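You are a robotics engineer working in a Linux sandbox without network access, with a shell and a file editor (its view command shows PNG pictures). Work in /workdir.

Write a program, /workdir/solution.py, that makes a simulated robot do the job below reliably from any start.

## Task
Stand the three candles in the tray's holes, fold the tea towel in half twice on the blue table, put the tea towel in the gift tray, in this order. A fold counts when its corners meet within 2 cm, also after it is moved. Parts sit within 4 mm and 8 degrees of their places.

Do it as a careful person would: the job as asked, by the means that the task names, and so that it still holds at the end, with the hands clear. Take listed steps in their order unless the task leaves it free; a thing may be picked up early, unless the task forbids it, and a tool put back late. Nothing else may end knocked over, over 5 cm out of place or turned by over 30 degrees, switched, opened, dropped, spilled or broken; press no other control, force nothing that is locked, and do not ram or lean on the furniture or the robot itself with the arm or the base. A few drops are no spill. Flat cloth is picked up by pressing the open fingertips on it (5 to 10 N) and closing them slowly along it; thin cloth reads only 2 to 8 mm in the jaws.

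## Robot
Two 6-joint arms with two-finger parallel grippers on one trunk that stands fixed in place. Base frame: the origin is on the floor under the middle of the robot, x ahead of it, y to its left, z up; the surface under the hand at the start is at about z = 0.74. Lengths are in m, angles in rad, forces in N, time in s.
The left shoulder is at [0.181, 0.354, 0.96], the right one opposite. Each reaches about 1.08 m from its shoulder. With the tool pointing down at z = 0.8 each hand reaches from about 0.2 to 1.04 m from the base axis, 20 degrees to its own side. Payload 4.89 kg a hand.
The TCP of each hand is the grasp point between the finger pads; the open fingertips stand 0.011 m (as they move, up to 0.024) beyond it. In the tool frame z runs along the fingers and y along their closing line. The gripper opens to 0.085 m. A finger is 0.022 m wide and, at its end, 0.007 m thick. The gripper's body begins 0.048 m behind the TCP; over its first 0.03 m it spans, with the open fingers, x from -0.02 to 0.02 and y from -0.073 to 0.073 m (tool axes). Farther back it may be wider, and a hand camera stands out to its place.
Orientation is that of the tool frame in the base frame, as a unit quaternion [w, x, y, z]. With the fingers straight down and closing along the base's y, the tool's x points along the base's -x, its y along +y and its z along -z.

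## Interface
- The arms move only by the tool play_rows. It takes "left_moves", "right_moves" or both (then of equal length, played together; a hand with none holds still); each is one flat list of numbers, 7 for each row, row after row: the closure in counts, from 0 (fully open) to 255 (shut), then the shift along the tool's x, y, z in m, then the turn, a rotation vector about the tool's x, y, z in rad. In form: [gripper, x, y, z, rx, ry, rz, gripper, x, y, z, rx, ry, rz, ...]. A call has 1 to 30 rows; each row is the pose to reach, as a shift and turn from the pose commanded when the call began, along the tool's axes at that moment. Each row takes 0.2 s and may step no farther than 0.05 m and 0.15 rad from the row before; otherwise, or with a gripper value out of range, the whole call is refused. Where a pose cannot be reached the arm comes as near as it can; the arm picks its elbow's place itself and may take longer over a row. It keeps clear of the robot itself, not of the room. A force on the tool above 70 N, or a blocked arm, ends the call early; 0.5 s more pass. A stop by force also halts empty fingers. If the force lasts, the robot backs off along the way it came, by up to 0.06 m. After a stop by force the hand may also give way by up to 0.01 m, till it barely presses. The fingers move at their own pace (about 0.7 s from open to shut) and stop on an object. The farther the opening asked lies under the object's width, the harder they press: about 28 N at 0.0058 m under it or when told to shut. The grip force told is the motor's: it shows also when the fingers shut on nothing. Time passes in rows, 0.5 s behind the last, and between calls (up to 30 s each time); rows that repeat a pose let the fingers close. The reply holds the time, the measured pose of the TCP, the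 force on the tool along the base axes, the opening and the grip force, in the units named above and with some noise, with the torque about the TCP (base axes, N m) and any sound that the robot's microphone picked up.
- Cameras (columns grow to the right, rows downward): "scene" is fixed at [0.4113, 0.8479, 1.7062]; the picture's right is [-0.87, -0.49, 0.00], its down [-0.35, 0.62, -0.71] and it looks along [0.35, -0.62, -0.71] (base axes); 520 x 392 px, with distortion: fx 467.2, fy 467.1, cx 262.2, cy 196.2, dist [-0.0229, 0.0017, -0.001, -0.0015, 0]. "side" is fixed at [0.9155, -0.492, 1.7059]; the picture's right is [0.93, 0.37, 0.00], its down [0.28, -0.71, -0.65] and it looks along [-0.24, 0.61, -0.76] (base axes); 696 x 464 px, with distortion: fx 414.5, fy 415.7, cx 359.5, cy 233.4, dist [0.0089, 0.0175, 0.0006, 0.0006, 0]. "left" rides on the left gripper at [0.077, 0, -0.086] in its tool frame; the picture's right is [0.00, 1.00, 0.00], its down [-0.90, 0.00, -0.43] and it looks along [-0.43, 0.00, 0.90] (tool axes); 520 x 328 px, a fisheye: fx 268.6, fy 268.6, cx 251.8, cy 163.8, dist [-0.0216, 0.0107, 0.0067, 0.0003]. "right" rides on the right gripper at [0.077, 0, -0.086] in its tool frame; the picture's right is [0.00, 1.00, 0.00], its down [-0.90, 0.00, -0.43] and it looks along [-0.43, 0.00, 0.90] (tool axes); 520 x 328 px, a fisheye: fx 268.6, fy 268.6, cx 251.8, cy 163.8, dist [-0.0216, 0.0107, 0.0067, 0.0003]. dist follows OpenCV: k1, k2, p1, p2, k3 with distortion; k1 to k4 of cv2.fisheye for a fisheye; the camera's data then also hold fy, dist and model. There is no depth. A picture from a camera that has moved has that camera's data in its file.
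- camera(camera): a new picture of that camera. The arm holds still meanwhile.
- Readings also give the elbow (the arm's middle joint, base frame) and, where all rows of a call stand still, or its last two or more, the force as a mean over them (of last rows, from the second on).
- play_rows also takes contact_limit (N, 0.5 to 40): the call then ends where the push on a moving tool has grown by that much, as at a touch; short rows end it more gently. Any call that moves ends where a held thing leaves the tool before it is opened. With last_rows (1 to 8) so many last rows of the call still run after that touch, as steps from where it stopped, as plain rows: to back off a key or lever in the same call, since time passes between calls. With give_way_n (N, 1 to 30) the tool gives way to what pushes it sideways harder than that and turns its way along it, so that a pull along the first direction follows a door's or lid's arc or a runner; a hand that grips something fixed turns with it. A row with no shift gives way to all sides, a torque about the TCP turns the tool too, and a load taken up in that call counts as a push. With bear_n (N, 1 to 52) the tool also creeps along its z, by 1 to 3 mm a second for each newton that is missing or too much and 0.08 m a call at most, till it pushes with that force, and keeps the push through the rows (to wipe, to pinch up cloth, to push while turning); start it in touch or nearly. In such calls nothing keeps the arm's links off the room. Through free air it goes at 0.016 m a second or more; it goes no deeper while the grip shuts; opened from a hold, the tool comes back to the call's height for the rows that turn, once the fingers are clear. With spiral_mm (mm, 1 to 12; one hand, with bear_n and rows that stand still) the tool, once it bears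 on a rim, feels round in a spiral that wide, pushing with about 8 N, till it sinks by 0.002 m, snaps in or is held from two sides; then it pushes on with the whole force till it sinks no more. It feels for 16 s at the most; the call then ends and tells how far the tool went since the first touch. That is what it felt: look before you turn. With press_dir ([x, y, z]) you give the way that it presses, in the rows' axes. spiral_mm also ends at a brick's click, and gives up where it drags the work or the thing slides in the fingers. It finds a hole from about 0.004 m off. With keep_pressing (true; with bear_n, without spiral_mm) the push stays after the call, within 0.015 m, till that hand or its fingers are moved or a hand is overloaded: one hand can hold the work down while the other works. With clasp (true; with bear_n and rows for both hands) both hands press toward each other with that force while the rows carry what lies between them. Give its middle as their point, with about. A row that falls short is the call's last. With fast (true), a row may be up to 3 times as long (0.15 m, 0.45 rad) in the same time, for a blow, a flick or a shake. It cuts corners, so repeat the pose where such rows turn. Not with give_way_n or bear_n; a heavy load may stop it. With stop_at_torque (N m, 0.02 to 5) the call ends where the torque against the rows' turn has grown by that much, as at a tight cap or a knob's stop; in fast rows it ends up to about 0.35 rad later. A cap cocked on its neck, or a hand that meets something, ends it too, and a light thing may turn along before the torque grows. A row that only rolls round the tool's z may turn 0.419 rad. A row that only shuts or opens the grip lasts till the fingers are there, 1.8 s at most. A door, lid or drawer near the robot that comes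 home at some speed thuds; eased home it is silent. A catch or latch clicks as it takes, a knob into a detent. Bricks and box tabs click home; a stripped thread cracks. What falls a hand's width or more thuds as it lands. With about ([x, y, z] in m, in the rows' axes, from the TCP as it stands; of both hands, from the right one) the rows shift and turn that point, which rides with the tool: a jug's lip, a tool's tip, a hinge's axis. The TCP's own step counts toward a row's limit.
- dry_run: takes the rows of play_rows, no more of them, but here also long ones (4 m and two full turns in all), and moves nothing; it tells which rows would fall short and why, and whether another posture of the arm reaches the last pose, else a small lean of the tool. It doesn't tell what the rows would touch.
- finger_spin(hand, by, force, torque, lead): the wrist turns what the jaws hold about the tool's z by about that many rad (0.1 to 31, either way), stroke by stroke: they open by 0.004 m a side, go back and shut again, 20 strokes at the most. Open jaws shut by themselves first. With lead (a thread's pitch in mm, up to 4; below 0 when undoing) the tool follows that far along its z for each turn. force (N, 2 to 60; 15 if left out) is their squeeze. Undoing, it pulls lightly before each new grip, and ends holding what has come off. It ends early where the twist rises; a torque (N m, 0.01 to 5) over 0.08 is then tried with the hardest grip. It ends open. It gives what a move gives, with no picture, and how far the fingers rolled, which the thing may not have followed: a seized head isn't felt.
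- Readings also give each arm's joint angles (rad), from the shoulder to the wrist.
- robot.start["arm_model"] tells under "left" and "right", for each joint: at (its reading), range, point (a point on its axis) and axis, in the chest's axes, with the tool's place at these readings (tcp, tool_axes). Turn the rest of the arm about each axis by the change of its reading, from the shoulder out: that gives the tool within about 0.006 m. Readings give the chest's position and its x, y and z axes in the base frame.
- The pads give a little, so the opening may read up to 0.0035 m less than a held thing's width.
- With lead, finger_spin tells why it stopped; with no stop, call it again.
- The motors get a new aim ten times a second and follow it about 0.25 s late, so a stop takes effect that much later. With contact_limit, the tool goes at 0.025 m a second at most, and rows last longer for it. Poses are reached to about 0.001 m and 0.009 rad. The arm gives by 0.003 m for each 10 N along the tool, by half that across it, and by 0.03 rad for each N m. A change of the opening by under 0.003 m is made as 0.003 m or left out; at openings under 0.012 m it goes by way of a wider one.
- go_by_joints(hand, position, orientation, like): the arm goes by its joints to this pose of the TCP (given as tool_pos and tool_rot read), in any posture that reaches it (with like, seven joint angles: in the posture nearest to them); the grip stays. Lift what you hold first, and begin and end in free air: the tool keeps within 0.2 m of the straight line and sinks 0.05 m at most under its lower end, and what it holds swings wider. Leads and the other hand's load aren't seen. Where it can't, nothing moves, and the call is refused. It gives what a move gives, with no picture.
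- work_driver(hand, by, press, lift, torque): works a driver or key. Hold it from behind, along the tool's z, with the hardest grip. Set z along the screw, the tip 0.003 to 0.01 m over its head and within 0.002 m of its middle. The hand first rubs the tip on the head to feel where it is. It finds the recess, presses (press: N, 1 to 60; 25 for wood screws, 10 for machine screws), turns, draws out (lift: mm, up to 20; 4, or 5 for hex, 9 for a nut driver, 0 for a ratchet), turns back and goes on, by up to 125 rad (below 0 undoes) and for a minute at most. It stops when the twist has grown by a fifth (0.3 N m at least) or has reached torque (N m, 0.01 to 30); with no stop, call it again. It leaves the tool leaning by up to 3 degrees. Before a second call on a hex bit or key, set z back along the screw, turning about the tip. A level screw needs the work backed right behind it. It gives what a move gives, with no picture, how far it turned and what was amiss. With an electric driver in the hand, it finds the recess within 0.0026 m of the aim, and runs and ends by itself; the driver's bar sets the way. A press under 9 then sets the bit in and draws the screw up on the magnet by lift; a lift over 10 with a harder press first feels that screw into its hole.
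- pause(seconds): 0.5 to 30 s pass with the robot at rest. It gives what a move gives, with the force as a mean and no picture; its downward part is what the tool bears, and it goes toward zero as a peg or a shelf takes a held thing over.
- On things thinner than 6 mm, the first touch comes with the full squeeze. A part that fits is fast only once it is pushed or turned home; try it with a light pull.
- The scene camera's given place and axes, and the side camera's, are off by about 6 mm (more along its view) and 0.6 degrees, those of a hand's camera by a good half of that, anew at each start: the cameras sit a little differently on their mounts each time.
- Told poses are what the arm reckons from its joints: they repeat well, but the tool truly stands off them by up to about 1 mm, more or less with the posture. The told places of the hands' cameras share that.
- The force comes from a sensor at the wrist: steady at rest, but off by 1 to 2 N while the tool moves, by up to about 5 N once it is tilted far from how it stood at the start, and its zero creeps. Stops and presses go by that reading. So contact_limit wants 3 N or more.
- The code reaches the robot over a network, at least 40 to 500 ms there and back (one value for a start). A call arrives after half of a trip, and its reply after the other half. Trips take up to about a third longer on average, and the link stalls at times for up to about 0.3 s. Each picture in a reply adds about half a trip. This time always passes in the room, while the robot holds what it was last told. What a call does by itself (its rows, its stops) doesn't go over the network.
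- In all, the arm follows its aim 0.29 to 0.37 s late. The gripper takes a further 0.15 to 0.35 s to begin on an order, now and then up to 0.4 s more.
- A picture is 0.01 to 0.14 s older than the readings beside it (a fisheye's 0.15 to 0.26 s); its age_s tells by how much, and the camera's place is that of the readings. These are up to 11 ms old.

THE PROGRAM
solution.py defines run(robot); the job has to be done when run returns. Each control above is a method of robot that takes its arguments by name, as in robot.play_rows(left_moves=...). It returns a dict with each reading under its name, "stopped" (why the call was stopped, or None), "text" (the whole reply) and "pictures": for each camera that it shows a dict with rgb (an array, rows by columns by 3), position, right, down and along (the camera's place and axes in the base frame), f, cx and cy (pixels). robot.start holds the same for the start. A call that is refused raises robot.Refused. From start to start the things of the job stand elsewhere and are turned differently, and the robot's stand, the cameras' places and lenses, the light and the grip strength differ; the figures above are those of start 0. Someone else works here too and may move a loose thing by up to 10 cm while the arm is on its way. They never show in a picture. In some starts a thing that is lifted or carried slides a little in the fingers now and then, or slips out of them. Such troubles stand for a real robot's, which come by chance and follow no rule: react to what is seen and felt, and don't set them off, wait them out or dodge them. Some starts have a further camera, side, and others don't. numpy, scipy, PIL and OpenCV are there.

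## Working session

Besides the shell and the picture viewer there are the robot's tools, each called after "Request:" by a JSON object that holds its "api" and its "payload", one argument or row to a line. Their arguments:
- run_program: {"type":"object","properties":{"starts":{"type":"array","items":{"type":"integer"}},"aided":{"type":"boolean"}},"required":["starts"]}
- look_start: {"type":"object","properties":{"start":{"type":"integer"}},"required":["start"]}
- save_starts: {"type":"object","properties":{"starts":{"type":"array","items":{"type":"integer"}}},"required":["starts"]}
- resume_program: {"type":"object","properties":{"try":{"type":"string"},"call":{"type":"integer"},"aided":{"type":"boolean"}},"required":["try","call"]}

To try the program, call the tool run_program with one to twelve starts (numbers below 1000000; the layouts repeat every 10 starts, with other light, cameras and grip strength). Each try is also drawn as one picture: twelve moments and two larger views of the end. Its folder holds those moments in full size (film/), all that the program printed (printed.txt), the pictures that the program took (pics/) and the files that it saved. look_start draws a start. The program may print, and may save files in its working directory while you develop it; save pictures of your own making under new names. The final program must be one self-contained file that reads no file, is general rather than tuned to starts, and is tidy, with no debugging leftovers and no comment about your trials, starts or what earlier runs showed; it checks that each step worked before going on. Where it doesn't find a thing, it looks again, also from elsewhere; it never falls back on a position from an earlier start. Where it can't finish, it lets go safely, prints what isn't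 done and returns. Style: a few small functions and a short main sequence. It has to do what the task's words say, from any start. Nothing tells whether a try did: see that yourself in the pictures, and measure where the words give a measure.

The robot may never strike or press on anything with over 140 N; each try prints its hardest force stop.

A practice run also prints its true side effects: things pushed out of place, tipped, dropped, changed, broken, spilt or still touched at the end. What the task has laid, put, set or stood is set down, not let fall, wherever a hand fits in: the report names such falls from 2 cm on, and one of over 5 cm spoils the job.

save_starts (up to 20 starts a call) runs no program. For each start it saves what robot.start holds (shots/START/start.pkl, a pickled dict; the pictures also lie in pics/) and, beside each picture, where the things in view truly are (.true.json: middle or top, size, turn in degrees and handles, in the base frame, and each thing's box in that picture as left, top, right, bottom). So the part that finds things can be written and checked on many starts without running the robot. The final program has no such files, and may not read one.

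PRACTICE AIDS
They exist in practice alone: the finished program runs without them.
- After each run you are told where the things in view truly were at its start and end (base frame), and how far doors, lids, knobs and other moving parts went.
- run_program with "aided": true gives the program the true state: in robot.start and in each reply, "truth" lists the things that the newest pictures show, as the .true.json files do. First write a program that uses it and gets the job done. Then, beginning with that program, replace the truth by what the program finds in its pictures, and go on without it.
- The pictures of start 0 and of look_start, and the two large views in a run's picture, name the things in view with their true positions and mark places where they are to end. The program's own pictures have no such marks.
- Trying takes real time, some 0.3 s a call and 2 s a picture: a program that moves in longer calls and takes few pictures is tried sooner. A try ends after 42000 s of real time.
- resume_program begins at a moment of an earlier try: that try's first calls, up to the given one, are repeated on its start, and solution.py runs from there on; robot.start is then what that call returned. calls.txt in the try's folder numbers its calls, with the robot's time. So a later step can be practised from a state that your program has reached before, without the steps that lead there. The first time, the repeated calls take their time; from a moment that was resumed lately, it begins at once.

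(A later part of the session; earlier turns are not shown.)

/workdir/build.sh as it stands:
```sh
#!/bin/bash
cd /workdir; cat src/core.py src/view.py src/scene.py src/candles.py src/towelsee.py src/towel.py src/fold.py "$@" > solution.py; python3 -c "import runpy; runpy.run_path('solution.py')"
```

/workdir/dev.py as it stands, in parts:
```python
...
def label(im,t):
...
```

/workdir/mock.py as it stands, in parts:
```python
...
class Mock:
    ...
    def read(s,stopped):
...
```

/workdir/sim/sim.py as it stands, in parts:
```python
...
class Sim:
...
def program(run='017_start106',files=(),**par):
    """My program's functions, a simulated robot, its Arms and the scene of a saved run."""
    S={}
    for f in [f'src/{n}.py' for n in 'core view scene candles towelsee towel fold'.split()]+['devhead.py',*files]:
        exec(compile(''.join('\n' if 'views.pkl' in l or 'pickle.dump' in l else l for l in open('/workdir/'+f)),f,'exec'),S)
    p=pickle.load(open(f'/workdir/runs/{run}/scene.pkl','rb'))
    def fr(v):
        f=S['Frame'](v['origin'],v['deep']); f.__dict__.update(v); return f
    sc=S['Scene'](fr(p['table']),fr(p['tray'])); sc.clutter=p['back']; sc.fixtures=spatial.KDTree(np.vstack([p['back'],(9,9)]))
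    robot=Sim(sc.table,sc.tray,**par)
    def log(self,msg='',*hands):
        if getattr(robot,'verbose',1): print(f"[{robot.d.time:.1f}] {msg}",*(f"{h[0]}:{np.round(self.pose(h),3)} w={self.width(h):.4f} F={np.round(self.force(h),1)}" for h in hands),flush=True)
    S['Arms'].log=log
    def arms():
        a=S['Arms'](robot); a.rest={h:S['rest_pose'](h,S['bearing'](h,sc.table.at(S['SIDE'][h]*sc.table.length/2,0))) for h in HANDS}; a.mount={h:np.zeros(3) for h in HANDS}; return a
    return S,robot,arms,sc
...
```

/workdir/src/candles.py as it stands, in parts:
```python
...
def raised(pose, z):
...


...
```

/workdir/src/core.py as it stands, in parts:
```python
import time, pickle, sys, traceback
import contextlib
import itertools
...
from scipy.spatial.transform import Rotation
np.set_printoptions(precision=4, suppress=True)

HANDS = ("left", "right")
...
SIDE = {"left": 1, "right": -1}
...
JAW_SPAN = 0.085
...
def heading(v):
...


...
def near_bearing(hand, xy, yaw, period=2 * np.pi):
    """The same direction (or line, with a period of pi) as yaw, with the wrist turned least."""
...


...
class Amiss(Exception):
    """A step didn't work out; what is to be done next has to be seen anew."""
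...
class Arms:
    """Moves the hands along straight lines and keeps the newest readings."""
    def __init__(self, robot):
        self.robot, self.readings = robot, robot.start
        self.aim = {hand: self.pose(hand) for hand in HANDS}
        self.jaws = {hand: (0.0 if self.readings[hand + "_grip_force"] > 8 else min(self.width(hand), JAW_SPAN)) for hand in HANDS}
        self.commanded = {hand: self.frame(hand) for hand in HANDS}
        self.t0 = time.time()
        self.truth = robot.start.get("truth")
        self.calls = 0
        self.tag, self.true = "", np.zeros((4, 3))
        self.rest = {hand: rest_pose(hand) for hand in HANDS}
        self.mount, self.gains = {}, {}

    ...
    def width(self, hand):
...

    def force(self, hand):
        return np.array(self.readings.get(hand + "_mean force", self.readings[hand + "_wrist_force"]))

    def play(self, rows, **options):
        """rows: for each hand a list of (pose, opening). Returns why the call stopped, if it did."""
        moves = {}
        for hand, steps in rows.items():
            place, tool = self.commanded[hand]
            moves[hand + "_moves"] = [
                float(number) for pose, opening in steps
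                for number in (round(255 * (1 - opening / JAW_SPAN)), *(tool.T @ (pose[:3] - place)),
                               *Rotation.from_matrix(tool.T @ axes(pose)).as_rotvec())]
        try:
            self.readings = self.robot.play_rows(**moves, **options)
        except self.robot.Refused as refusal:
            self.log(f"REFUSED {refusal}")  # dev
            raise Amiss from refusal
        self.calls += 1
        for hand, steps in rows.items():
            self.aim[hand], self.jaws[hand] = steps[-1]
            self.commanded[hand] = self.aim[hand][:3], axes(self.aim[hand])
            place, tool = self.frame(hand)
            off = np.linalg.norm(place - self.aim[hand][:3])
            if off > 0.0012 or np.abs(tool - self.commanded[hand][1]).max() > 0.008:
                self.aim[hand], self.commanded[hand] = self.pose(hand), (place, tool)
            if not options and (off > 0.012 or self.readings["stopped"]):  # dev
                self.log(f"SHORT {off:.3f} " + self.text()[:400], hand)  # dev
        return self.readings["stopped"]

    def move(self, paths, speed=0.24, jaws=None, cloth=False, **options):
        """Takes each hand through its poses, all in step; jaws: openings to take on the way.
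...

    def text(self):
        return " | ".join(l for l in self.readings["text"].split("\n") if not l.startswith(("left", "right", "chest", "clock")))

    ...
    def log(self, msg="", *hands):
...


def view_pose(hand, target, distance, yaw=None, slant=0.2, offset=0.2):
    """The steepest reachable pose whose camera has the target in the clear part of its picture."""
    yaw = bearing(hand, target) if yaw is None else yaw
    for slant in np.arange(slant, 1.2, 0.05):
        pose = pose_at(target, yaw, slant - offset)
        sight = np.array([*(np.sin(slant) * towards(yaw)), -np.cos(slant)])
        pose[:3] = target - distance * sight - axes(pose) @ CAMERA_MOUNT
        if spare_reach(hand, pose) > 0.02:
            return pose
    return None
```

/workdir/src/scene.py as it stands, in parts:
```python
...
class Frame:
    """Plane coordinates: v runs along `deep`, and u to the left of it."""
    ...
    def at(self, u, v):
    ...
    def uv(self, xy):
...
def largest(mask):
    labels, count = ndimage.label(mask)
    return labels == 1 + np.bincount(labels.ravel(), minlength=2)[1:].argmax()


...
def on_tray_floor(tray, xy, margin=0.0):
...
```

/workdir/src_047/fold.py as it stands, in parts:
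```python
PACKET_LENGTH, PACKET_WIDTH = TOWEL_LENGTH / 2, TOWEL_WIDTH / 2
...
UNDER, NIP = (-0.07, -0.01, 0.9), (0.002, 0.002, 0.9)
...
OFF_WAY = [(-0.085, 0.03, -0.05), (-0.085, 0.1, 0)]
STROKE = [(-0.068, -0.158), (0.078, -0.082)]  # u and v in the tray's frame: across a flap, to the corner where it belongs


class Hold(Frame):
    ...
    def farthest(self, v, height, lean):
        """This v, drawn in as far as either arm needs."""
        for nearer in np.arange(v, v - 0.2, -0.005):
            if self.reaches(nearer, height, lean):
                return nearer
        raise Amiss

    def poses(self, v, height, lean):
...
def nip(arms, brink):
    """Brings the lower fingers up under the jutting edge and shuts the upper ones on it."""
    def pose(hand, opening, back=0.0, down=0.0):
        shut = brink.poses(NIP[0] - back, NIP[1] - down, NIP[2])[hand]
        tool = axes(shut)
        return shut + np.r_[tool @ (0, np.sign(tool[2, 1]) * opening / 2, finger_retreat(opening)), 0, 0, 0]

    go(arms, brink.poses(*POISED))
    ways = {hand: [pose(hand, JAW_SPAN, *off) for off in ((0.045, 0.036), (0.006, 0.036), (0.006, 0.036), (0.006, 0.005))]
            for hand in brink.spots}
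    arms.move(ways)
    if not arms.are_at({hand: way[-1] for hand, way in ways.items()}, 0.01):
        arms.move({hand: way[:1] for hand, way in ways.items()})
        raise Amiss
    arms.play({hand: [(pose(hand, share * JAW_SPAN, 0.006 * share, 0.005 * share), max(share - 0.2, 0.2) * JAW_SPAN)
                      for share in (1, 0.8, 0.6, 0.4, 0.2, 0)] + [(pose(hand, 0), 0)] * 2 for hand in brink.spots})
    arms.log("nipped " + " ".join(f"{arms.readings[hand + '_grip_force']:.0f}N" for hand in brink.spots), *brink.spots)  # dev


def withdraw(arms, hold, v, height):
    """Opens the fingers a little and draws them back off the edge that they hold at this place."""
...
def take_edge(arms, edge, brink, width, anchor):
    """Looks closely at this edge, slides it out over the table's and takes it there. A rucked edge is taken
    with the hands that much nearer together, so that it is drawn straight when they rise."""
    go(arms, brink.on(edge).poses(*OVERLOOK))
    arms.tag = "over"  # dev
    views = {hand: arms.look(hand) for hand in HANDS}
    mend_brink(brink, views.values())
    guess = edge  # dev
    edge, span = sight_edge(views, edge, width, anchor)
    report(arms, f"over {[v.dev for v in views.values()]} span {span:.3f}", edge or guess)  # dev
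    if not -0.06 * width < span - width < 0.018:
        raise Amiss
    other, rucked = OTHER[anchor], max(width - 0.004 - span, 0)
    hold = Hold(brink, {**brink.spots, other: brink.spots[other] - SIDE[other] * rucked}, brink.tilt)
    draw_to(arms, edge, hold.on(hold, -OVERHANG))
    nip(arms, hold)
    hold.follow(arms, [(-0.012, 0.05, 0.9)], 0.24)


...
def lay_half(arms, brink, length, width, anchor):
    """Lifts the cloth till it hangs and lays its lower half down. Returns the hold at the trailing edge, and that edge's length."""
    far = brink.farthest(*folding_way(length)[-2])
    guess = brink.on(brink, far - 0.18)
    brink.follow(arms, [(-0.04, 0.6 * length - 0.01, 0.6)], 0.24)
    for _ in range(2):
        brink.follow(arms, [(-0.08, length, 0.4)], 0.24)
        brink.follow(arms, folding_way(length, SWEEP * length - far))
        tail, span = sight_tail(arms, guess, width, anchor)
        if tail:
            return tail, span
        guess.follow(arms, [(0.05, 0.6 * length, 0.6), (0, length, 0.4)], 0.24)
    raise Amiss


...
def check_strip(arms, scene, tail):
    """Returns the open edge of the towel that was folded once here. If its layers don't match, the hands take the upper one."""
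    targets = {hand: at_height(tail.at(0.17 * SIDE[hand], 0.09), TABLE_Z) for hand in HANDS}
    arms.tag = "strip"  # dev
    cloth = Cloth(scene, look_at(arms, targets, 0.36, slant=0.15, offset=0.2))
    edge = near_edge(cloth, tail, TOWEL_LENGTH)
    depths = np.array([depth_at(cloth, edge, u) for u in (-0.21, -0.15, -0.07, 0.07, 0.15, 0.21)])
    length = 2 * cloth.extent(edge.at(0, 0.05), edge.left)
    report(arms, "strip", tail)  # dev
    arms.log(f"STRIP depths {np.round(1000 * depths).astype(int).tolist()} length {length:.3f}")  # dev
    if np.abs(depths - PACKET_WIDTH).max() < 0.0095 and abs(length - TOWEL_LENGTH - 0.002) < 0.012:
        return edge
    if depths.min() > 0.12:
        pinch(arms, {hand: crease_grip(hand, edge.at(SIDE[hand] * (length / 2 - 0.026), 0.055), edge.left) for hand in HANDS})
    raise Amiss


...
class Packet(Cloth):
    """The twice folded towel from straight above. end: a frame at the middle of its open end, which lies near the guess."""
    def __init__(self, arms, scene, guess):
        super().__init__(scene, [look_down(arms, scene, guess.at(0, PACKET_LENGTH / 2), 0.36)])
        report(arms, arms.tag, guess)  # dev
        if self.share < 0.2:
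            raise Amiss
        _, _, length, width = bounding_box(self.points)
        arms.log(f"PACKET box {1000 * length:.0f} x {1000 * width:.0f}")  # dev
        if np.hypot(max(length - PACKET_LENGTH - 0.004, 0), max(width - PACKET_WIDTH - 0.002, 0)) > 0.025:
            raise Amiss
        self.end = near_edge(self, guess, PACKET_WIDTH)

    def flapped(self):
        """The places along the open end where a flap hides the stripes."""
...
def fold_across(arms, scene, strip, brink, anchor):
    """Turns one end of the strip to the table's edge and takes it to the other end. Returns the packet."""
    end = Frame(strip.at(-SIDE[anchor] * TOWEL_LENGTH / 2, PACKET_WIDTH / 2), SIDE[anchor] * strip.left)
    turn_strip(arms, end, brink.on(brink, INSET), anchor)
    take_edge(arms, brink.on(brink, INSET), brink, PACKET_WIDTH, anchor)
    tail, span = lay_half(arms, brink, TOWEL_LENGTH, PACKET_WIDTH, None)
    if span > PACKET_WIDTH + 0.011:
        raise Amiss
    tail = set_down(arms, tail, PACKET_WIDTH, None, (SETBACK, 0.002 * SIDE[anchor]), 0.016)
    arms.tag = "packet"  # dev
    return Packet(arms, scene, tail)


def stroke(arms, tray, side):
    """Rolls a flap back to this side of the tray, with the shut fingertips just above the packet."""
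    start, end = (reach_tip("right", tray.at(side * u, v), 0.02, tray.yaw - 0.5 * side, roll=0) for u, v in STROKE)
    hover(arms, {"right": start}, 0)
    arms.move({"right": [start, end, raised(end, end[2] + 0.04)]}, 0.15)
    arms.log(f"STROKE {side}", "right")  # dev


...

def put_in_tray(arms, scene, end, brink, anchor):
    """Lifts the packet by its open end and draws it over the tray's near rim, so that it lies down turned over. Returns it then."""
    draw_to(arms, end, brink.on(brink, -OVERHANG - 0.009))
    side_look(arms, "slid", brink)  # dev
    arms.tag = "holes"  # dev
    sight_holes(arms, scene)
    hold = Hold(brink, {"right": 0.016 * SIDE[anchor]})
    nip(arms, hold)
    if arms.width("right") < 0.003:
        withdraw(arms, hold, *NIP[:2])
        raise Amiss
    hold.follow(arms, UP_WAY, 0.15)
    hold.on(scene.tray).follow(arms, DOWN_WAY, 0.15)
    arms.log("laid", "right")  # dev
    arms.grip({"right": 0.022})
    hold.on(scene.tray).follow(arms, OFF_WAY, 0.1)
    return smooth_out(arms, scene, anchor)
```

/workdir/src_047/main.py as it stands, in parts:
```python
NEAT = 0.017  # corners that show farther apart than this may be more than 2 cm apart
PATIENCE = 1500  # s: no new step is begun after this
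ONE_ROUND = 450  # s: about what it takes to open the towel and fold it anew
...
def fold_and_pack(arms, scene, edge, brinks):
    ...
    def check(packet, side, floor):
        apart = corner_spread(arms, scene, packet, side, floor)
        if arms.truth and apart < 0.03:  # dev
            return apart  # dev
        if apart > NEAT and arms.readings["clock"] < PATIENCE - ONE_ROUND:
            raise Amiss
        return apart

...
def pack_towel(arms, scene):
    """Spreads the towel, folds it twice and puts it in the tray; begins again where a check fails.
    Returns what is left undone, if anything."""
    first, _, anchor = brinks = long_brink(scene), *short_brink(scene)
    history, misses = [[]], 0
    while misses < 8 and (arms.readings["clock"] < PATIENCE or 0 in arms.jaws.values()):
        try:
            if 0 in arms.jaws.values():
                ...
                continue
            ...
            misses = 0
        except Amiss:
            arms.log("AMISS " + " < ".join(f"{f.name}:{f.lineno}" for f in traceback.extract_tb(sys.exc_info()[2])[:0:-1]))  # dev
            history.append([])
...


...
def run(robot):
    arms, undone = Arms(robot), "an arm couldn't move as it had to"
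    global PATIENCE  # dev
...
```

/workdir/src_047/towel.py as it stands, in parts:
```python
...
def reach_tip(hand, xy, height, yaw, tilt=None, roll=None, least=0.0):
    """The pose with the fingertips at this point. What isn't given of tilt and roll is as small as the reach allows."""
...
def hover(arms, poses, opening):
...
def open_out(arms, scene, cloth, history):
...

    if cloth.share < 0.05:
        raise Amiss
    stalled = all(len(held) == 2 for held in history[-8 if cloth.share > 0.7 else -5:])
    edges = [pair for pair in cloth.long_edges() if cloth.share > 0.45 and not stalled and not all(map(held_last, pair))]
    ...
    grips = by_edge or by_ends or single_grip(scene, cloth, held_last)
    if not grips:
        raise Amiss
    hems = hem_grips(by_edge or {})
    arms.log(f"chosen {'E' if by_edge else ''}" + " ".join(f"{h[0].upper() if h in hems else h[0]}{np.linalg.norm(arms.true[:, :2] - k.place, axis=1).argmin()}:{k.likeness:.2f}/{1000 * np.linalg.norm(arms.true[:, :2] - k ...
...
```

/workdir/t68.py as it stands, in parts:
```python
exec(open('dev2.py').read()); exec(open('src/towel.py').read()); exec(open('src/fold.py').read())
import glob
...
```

```bash
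cd /workdir; cp -r src src_048b; python3 - <<'EOF'
p='src/fold.py'; s=open(p).read()
def rep(a,b):
    global s
    assert s.count(a)==1,(s.count(a),a); s=s.replace(a,b)
rep('''STROKE = [(-0.068, -0.158), (0.078, -0.082)]  # u and v in the tray's frame: across a flap, to the corner where it belongs
''','''
# u and v in the tray's frame: across a flap, to where it belongs. On the side of the towel's corners a flap is smaller.
CORNER_STROKE, CREASE_STROKE = [(-0.03, -0.187), (0.076, -0.076)], [(-0.072, -0.16), (0.078, -0.082)]
''')
rep('''    arms.tag = "packet"  # dev
    return Packet(arms, scene, tail)
''','''    arms.tag = "packet"  # dev
    packet = Packet(arms, scene, tail)
    if brink.uv(tail.origin)[1] < 0.025:  # the cloth's map ends short of the table's edge
        packet.end = tail
    return packet
''')
a=s.index('def stroke('); b=s.index('def put_in_tray(')
s=s[:a]+'''def stroke(arms, tray, way, side, height):
    """Rolls a flap back to this side of the tray, with the shut fingertips at this height."""
    places = [tray.at(side * u, v) for u, v in way]
    yaw = near_bearing("right", places[0], heading(places[1] - places[0]) - side * np.pi / 2)
    start, end = (reach_tip("right", place, height, yaw, roll=0) for place in places)
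    hover(arms, {"right": start}, 0)
    arms.move({"right": [start, end, raised(end, end[2] + 0.04)]}, 0.15)
    arms.log(f"STROKE {side}", "right")  # dev


def smooth_out(arms, scene, side):
    """Strokes back what has flapped over while the packet hung, lower each time. Returns the packet once it lies flat
    on the tray's floor. side: where in the tray the towel's corners belong."""
    heights = [0.02, 0.015, 0.011, 0.008]
    while True:
        arms.tag = "tray"  # dev
        packet = Packet(arms, scene, Frame(scene.tray.at(0, -0.06), -scene.tray.deep))
        if not on_tray_floor(scene.tray, packet.points).all():
            raise Amiss
        flap = packet.flapped()
        if len(flap) < 3:
            return packet
        if not heights:
            raise Amiss
        way, goal = (CREASE_STROKE, -side) if (side * flap).max() > 0 else (CORNER_STROKE, side)
        stroke(arms, scene.tray, way, goal, heights.pop(0))


'''+s[b:]
rep('''{"right": 0.016 * SIDE[anchor]}''','''{"right": 0.022 * SIDE[anchor]}''')
rep('''    if arms.width("right") < 0.003:
        withdraw''','''    if not 0.003 < arms.width("right") < 0.009:
        withdraw''')
rep('''    return smooth_out(arms, scene, anchor)''','''    return smooth_out(arms, scene, SIDE[anchor])''')
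open(p,'w').write(s)
EOF
grep -h "nipped [0-9]*N r" runs/04[5-8]*/log.txt runs/039*/log.txt | sed 's/.*w=\([0-9.]*\).*/\1/' | sort | uniq -c; grep -h STROKE runs/04*/log.txt | cut -c1-140; cat dev.py | head -60
```

```text
      1 0.0024
      3 0.0040
      3 0.0043
     10 0.0044
      4 0.0045
      3 0.0046
      1 0.0048
      1 0.0056
      1 0.0057
      1 0.0124
#6 [70s clk 372.0] STROKE -1 r:[ 0.873 -0.346  0.826  0.503  0.006 -0.001] w=0.0000 F=[ 0.1 -0.8  0.8]
#198 [4635s clk 438.4] STROKE -1 r:[ 0.923 -0.289  0.826  0.499  0.    -0.006] w=0.0000 F=[-1.3  1.4 -0.3]
#180 [4396s clk 427.0] STROKE -1 r:[ 0.874 -0.443  0.826  0.493 -0.    -0.002] w=0.0000 F=[ 0.4 -0.7  0.2]
#184 [4420s clk 435.4] STROKE -1 r:[ 0.873 -0.443  0.826  0.497 -0.004  0.001] w=0.0000 F=[ 0.  -0.6  0.6]
#188 [4445s clk 443.6] STROKE -1 r:[ 0.873 -0.443  0.826  0.499 -0.001  0.002] w=0.0000 F=[-0.2 -1.1  0.4]
#192 [4468s clk 452.0] STROKE -1 r:[ 0.873 -0.443  0.826  0.491 -0.001  0.002] w=0.0000 F=[-0.1 -0.8  0.6]
#233 [5241s clk 519.5] STROKE -1 r:[ 0.876 -0.34   0.825  0.504 -0.002  0.   ] w=0.0000 F=[ 0.4  0.1 -0.1]
#187 [4493s clk 443.6] STROKE -1 r:[ 0.873 -0.446  0.826  0.501 -0.003 -0.003] w=0.0000 F=[ 0.2 -0.4  0. ]
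#191 [4517s clk 451.7] STROKE -1 r:[ 0.872 -0.445  0.826  0.497  0.002 -0.   ] w=0.0000 F=[0.2 0.  0.1]
#195 [4539s clk 459.8] STROKE -1 r:[ 0.873 -0.446  0.825  0.501  0.     0.   ] w=0.0000 F=[-0.2 -0.1 -0.2]
#199 [4560s clk 467.9] STROKE -1 r:[ 0.873 -0.446  0.825  0.499  0.001 -0.002] w=0.0000 F=[ 0.1 -0.6 -0.1]
#335 [8132s clk 842.3] STROKE 1 r:[ 0.875 -0.288  0.826 -0.493 -0.002  0.001] w=0.0000 F=[-0.2 -0.2  0. ]
#258 [5903s clk 613.5] STROKE 1 r:[ 0.926 -0.336  0.826 -0.503  0.     0.006] w=0.0000 F=[0.5 0.  0.1]
import glob, json, pickle, os, sys
for f in ("core","view","scene"):
    exec(open(f"/workdir/src/{f}.py").read())
from PIL import Image
def grid(ims, cols, out="pics/m.png"):
    h=max(i.shape[0] for i in ims); w=max(i.shape[1] for i in ims)
    W=np.zeros((h*((len(ims)+cols-1)//cols), w*cols,3),np.uint8)
    for k,i in enumerate(ims):
        i=np.clip(i,0,255).astype(np.uint8)
        if i.ndim==2: i=np.dstack([i]*3)
        W[h*(k//cols):h*(k//cols)+i.shape[0], w*(k%cols):w*(k%cols)+i.shape[1]]=i
    Image.fromarray(W).save(out)
def logs(pat):
    return {d.split('start')[-1]: pickle.load(open(d+'/log.pkl','rb')) for d in sorted(glob.glob(f'runs/{pat}'), key=lambda d:int(d.split('start')[-1].split('_')[0])) if os.path.exists(d+'/log.pkl')}
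def views(d):
    out=[]; G={}
    with open(f'runs/{d}/views.pkl' if not d.startswith('runs') else d+'/views.pkl','rb') as f:
        while True:
            try: e=pickle.load(f)
            except EOFError: return out
            e['pic']['rgb']=cv2.imdecode(e['pic']['rgb'],1); G.get(e['hand']) is None and G.update({e['hand']:white_balance(e['pic']) if not os.environ.get('RAW') else np.ones(3)}); e['view']=View(e['pic'],G[e['hand']],e['shift']); p=np.r_[e['poses'][e['hand']],0][:6]; e['view'].hide_fingers(p[:3],axes(p),e['widths'][e['hand']]); out.append(e)
def true_table(es):
    t=[x for e in es for x in (e['truth'] or []) if x['name']=='blue table'][0]; d=towards(np.radians(t['yaw']+90))
    T=Frame(np.array(t['top'][:2])-0.34*d,d); T.length=1.3; T.depth=.7; return T
def label(im,t):
    im=np.ascontiguousarray(np.clip(im,0,255).astype(np.uint8)); cv2.putText(im,str(t),(3,12),0,0.45,(0,0,0),3); cv2.putText(im,str(t),(3,12),0,0.45,(255,255,0),1); return im
```

```bash
cd /workdir; python3 - <<'EOF'
import re
def edit(p, pairs):
    s=open(p).read()
    for a,b in pairs:
        assert s.count(a)==1,(p,s.count(a),a); s=s.replace(a,b)
    open(p,'w').write(s)
edit('src/fold.py',[
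('''    if not 0.003 < arms.width("right") < 0.009:
        withdraw(arms, hold, *NIP[:2])
        raise Amiss
''','''    if not 0.003 < arms.width("right") < 0.009:
        raise Amiss("the fingers didn't get the packet's four layers")
'''),
('''                return nearer
        raise Amiss
''','''                return nearer
        raise Amiss("the cloth is out of reach")
'''),
('''way[:1] for hand, way in ways.items()})
        raise Amiss
''','''way[:1] for hand, way in ways.items()})
        raise Amiss("the fingers didn't get under the cloth's edge")
'''),
('''< span - width < 0.018:
        raise Amiss
''','''< span - width < 0.018:
        raise Amiss("the edge that was to be taken doesn't show whole")
'''),
('''(0, length, 0.4)], 0.24)
    raise Amiss
''','''(0, length, 0.4)], 0.24)
    raise Amiss("the lower half didn't lie down flat")
'''),
('''edge.left) for hand in HANDS})
    raise Amiss
''','''edge.left) for hand in HANDS})
    raise Amiss("the layers of the first fold don't match")
'''),
('''        if self.share < 0.2:
            raise Amiss
''','''        if self.share < 0.2:
            raise Amiss("the packet doesn't show whole")
'''),
(''' - 0.002, 0)) > 0.025:
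            raise Amiss
''',''' - 0.002, 0)) > 0.025:
            raise Amiss("the packet's layers lie apart")
'''),
('''    if span > PACKET_WIDTH + 0.011:
        raise Amiss
''','''    if span > PACKET_WIDTH + 0.011:
        raise Amiss("the first fold has shifted")
'''),
('''packet.points).all():
            raise Amiss
''','''packet.points).all():
            raise Amiss("the packet isn't on the tray's floor")
'''),
('''        if not heights:
            raise Amiss
''','''        if not heights:
            raise Amiss("a flap of the packet stays turned over")
'''),
])
edit('src/core.py',[('raise Amiss from refusal','raise Amiss(f"a move was refused: {refusal}") from refusal')])
edit('src/candles.py',[('''  # dev
            raise Amiss
''','''  # dev
            raise Amiss("an arm didn't get to where it was sent")
''')])
edit('src/towel.py',[('''    if cloth.share < 0.05:
        raise Amiss
''','''    if cloth.share < 0.05:
        raise Amiss("the tea towel doesn't show")
'''),('''    if not grips:
        raise Amiss
''','''    if not grips:
        raise Amiss("no hand can pinch the tea towel")
''')])
edit('src/view.py',[('''    labels, count = ndimage.label(mask)''','''    labels, _ = ndimage.label(mask)''')] if 'labels, count' in open('src/view.py').read() else [])
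s=open('src/scene.py').read().replace('labels, count = ndimage','labels, _ = ndimage'); open('src/scene.py','w').write(s)
edit('src/main.py',[
('PATIENCE = 1500','PATIENCE = 1400'),
('''PATIENCE - ONE_ROUND:
            raise Amiss
''','''PATIENCE - ONE_ROUND:
            raise Amiss(f"the corners show {1000 * apart:.0f} mm apart")
'''),
('''        except Amiss:
''','''        except Amiss as trouble:
            print(f"Going back to laying the tea towel out: {trouble}.")
'''),
('''    arms, undone = Arms(robot), "an arm couldn't move as it had to"''','''    arms, undone = Arms(robot), "everything: an arm couldn't move as it had to"'''),
])
EOF
cat > tidy.py <<'EOF'
import re
s=''.join(open(f'src/{n}.py').read() for n in 'core view scene candles towelsee towel fold main'.split())
s=''.join(l for l in s.splitlines(True) if not l.rstrip().endswith('# dev'))
def rep(a,b=''):
    global s
    assert s.count(a)==1,(s.count(a),a); s=s.replace(a,b)
rep('import time, pickle, sys, traceback\n','''"""Stands three candles in a gift tray's holes, folds a tea towel in half twice and puts it in the tray.

Everything is found with the hand cameras. The towel is laid out flat by its corners; for each fold an edge is slid
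over the table's edge, taken there and laid on the opposite one. Where a check fails, the step is begun anew.
"""
''')
rep('np.set_printoptions(precision=4, suppress=True)\n')
rep('''{hand: (0.0 if self.readings[hand + "_grip_force"] > 8 else min(self.width(hand), JAW_SPAN)) for hand in HANDS}''','dict.fromkeys(HANDS, JAW_SPAN)')
rep('''        self.t0 = time.time()
        self.truth = robot.start.get("truth")
        self.calls = 0
        self.tag, self.true = "", np.zeros((4, 3))
''')
rep('''    def force(self, hand):
        return np.array(self.readings.get(hand + "_mean force", self.readings[hand + "_wrist_force"]))

''')
rep('        self.calls += 1\n')
a=s.index('\n    def text(self):'); b=s.index('\n\ndef view_pose(')
s=s[:a]+s[b:]
open('final.py','w').write(s)
EOF
python3 tidy.py; python3 -m pyflakes final.py 2>&1 | head; python3 -c "import runpy; runpy.run_path('final.py')"; grep -nE "arms\.(log|tag|truth|true|calls|thing|text|force)|\.dev|report|pickle|side_look|snap|\.info" final.py; awk 'length>140{print FILENAME":"FNR": "length}' final.py; wc final.py
python3 - <<'EOF'
import ast,collections,re
src=open('/workdir/final.py').read(); t=ast.parse(src)
used=collections.Counter([n.id for n in ast.walk(t) if isinstance(n,ast.Name) and isinstance(n.ctx,ast.Load)]+[n.attr for n in ast.walk(t) if isinstance(n,ast.Attribute) and isinstance(n.ctx,ast.Load)])
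for n in ast.walk(t):
    if isinstance(n,(ast.FunctionDef,ast.ClassDef)) and not used[n.name] and not n.name.startswith('__'): print('unused def',n.name)
    if isinstance(n,ast.Attribute) and isinstance(n.ctx,ast.Store) and not used[n.attr]: print('unused attr',n.attr)
    if isinstance(n,ast.FunctionDef):
        loads={m.id for m in ast.walk(n) if isinstance(m,ast.Name) and isinstance(m.ctx,ast.Load)}
        for m in ast.walk(n):
            if isinstance(m,ast.Name) and isinstance(m.ctx,ast.Store) and m.id not in loads and m.id!='_': print('unused var',n.name,m.id)
        for a in n.args.args:
            if a.arg not in loads and a.arg!='self': print('unused arg',n.name,a.arg)
for n in t.body:
    if isinstance(n,ast.Assign):
        for m in ast.walk(n):
            if isinstance(m,ast.Name) and isinstance(m.ctx,ast.Store) and not used[m.id]: print('unused const',m.id)
import builtins
defined={m.id for m in ast.walk(t) if isinstance(m,ast.Name) and isinstance(m.ctx,ast.Store)}|{n.name for n in ast.walk(t) if isinstance(n,(ast.FunctionDef,ast.ClassDef,ast.ExceptHandler))}|{a.arg for a in ast.walk(t) if isinstance(a,ast.arg)}|{(a.asname or a.name) for a in ast.walk(t) if isinstance(a,ast.alias)}|set(dir(builtins))
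print('undefined',{n.id for n in ast.walk(t) if isinstance(n,ast.Name)}-defined)
EOF
```

```text
python3.13: No module named pyflakes
final.py:1228: 143
final.py:1441: 141
 1774 11446 89615 final.py
unused def run
undefined set()
```

```bash
cd /workdir; sed -n '1228p;1441p' final.py; sed -n 1,20p final.py; sed -n '/^class Arms/,/^def view_pose/p' final.py; sed -n '/^NEAT/,$p' final.py; grep -n "#" final.py
```

```text
    choices = [(hand, handle) for handle in handles + list(map(inner, cloth.points[::40])) for hand in HANDS if pinchable(scene, hand, handle)]
        outside, inside = (patch.mean(blue, shifts, np.arange(0.01, 0.06, 0.01), sign * np.array([0.001, 0.003, 0.007])) for sign in (-1, 1))
"""Stands three candles in a gift tray's holes, folds a tea towel in half twice and puts it in the tray.

Everything is found with the hand cameras. The towel is laid out flat by its corners; for each fold an edge is slid
over the table's edge, taken there and laid on the opposite one. Where a check fails, the step is begun anew.
"""
import contextlib
import itertools
import re

import cv2
import numpy as np
from scipy import ndimage, optimize, spatial
from scipy.spatial.transform import Rotation

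HANDS = ("left", "right")
OTHER = {"left": "right", "right": "left"}
SIDE = {"left": 1, "right": -1}
TABLE_Z = 0.74
TABLE_TINT = np.array([0.79, 1, 1.165])  # red, green and blue of its top in white light
JAW_SPAN = 0.085
class Arms:
    """Moves the hands along straight lines and keeps the newest readings."""

    def __init__(self, robot):
        self.robot, self.readings = robot, robot.start
        self.aim = {hand: self.pose(hand) for hand in HANDS}
        self.jaws = dict.fromkeys(HANDS, JAW_SPAN)
        self.commanded = {hand: self.frame(hand) for hand in HANDS}
        self.rest = {hand: rest_pose(hand) for hand in HANDS}
        self.mount, self.gains = {}, {}

    def frame(self, hand):
        w, x, y, z = self.readings[hand + "_tool_rot"]
        return np.array(self.readings[hand + "_tool_pos"]), Rotation.from_quat([x, y, z, w]).as_matrix()

    def pose(self, hand):
        place, tool = self.frame(hand)
        yaw, roll, pitch = Rotation.from_matrix(tool).as_euler("ZXY")
        return pose_at(place, near_bearing(hand, place, yaw), wrap(np.pi - pitch), roll)

    def width(self, hand):
        return self.readings[hand + "_grip_width"]

    def play(self, rows, **options):
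        """rows: for each hand a list of (pose, opening). Returns why the call stopped, if it did."""
        moves = {}
        for hand, steps in rows.items():
            place, tool = self.commanded[hand]
            moves[hand + "_moves"] = [
                float(number) for pose, opening in steps
                for number in (round(255 * (1 - opening / JAW_SPAN)), *(tool.T @ (pose[:3] - place)),
                               *Rotation.from_matrix(tool.T @ axes(pose)).as_rotvec())]
        try:
            self.readings = self.robot.play_rows(**moves, **options)
        except self.robot.Refused as refusal:
            raise Amiss(f"a move was refused: {refusal}") from refusal
        for hand, steps in rows.items():
            self.aim[hand], self.jaws[hand] = steps[-1]
            self.commanded[hand] = self.aim[hand][:3], axes(self.aim[hand])
            place, tool = self.frame(hand)
            off = np.linalg.norm(place - self.aim[hand][:3])
            if off > 0.0012 or np.abs(tool - self.commanded[hand][1]).max() > 0.008:
                self.aim[hand], self.commanded[hand] = self.pose(hand), (place, tool)
        return self.readings["stopped"]

    def move(self, paths, speed=0.24, jaws=None, cloth=False, **options):
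        """Takes each hand through its poses, all in step; jaws: openings to take on the way.
        With cloth, it goes on where the robot stops for a lost load: one layer reads like none."""
        legs = max(map(len, paths.values()))
        paths = in_rows({hand: [self.aim[hand], *path] + [path[-1]] * (legs - len(path)) for hand, path in paths.items()}, speed)
        paths = in_rows({hand: [path[0], *(within_reach(hand, pose, 0) for pose in path[1:])] for hand, path in paths.items()}, speed)
        opening = {**self.jaws, **(jaws or {})}
        rows = {hand: [(pose, opening[hand]) for pose in path[1:]] for hand, path in paths.items()}
        for first in range(0, max(map(len, rows.values())), 30):
            stopped = self.play({hand: steps[first:first + 30] for hand, steps in rows.items()}, **options)
            if stopped and cloth and "left the tool" in stopped:
                done = first + int(re.search(r"row (\d+)", self.readings["text"])[1])
                rest = {hand: [pose for pose, _ in steps[min(done, len(steps) - 1):]] for hand, steps in rows.items()}
                return self.move(rest, speed, jaws, cloth, **options)
            if stopped:
                return stopped
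        return None

    def are_at(self, poses, tolerance):
        return all(np.linalg.norm(self.pose(hand)[:3] - pose[:3]) < tolerance for hand, pose in poses.items())

    def grip(self, openings, rows=1, **options):
        """Brings the jaws to these openings in so many rows."""
        return self.play({hand: [(self.aim[hand], w) for w in np.linspace(self.jaws[hand], opening, rows + 1)[1:]]
                          for hand, opening in openings.items()}, **options)

    def look(self, hand):
        """A new view from this hand's camera; the first one also finds its colour cast and how it sits on its mount."""
        reply = self.robot.camera(camera=hand)
        picture, (place, tool) = reply["pictures"][hand], self.frame(hand)
        if hand not in self.gains:
            self.gains[hand] = white_balance(picture)
        if hand not in self.mount and self.width(hand) > 0.08:
            error, clarity = mount_error(View(picture, self.gains[hand]), place, tool, self.width(hand))
            if clarity > 0.5:
                self.mount[hand] = error
        view = View(picture, self.gains[hand], tool @ self.mount.get(hand, np.zeros(3)))
        view.hide_fingers(place, tool, self.width(hand))
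        return view


def view_pose(hand, target, distance, yaw=None, slant=0.2, offset=0.2):
NEAT = 0.017  # corners that show farther apart than this may be more than 2 cm apart
PATIENCE = 1400  # s: no new step is begun after this
ONE_ROUND = 450  # s: about what it takes to open the towel and fold it anew


def lay_out(arms, scene, anchor):
    """Lays out what the hands still hold after a step that went amiss. Returns where its held ends are."""
    holding = [hand for hand in (anchor, OTHER[anchor]) if arms.jaws[hand] == 0]
    if len(holding) == 2 and np.linalg.norm(hand_gap(arms)) > 0.3:
        return spread(arms, scene, 0.325, HANDS)
    hand = holding[0]
    arms.grip({OTHER[hand]: 0.04})
    go(arms, {hand: within_reach(hand, raised(arms.aim[hand], max(arms.aim[hand][2], CLEAR_Z)))}, 0)
    return trail(arms, scene, hand)


def fold_and_pack(arms, scene, edge, brinks):
    """Folds the open towel twice and puts it in the tray. Returns how far apart its corners showed at the most."""
    def check(packet, side, floor):
        apart = corner_spread(arms, scene, packet, side, floor)
        if apart > NEAT and arms.readings["clock"] < PATIENCE - ONE_ROUND:
            raise Amiss(f"the corners show {1000 * apart:.0f} mm apart")
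        return apart

    first, second, anchor = brinks
    strip = fold_lengthwise(arms, scene, edge, first, OTHER[anchor])
    packet = fold_across(arms, scene, strip, second, anchor)
    on_table = check(packet, SIDE[anchor], TABLE_Z)
    packet = put_in_tray(arms, scene, packet.end, second, anchor)
    return max(on_table, check(packet, -SIDE[anchor], TRAY_FLOOR))


def pack_towel(arms, scene):
    """Spreads the towel, folds it twice and puts it in the tray; begins again where a check fails.
    Returns what is left undone, if anything."""
    first, _, anchor = brinks = long_brink(scene), *short_brink(scene)
    history, misses = [[]], 0
    while misses < 8 and (arms.readings["clock"] < PATIENCE or 0 in arms.jaws.values()):
        try:
            if 0 in arms.jaws.values():
                history.append(lay_out(arms, scene, anchor))
                continue
            cloth = see_towel(arms, scene, misses)
            if history[-1] and (edge := handy_edge(scene, cloth, first)):
                apart = fold_and_pack(arms, scene, edge, brinks)
                return f"the tea towel is in the tray, but its corners were about {1000 * apart:.0f} mm apart" if apart > NEAT else None
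            history.append(open_out(arms, scene, cloth, history))
            misses = 0
        except Amiss as trouble:
            print(f"Going back to laying the tea towel out: {trouble}.")
            history.append([])
            misses += 1
    return "the tea towel isn't folded twice and in the tray"


def do_job(arms):
    """Returns what is left undone, if anything."""
    scene = find_scene(arms)
    if scene is None:
        return "everything: the table and the tray weren't found"
    if not place_candles(arms, scene):
        return "the candles aren't all in their holes, so the tea towel wasn't begun"
    return pack_towel(arms, scene)


def run(robot):
    arms, undone = Arms(robot), "everything: an arm couldn't move as it had to"
    with contextlib.suppress(Amiss):
        undone = do_job(arms)
        go(arms, {})
    print(f"Not done: {undone}." if undone else "Done.")
19:TABLE_TINT = np.array([0.79, 1, 1.165])  # red, green and blue of its top in white light
22:WRIST_OFFSET = 0.134  # from the plane in which the arm bends, towards the other arm
529:CANDLE_GRIP = CANDLE_HEIGHT - 0.012  # the grasp point above the candle's foot
530:CLEAR_Z = TABLE_Z + 0.14  # empty fingers pass over everything at this height
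532:VIEWPOINTS = [(0, 0), (0.12, 0.08), (-0.12, -0.08), (0.08, -0.1)]  # shifts of a survey: to the left, and outwards
855:STRIPES, STRIPE_GAPS = np.array([0.021, 0.038]), np.array([0.01, 0.0295, 0.049])  # from the short edges
1005:FINGER = 0.0245  # the shut fingertips beyond the grasp point
1008:RUN_UP = 0.1  # how much farther than its length the cloth is drawn while it is laid
1011:# How deep the fingertips press, to what opening they close along the cloth, and how far they rise before they shut.
1012:# The lighter ways take only the top layer, or nothing.
1296:OVERHANG = 0.018  # how far an edge of the cloth juts out beyond the table's when it is taken: more would hang down
1297:INSET = 0.03  # how far inside the table's edge it is brought before that
1298:BITE = 0.015  # how far the fingers then reach on to it
1299:SWEEP = 0.835  # how far out the held edge goes for a fold, as a share of the length that is folded
1300:SKEW = 0.007  # the first fold is made this much askew: its layers shift when they are taken for the second
1301:SETBACK = 0.014  # the second fold is made this much short: its upper half creeps forward when the packet is turned over
1303:# Places of the fingertips: v, height, and lean towards v; from an edge of the cloth, the last two ways in the tray's frame.
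1311:# u and v in the tray's frame: across a flap, to where it belongs. On the side of the towel's corners a flap is smaller.
1658:    if brink.uv(tail.origin)[1] < 0.025:  # the cloth's map ends short of the table's edge
1704:NEAT = 0.017  # corners that show farther apart than this may be more than 2 cm apart
1705:PATIENCE = 1400  # s: no new step is begun after this
1706:ONE_ROUND = 450  # s: about what it takes to open the towel and fold it anew
```

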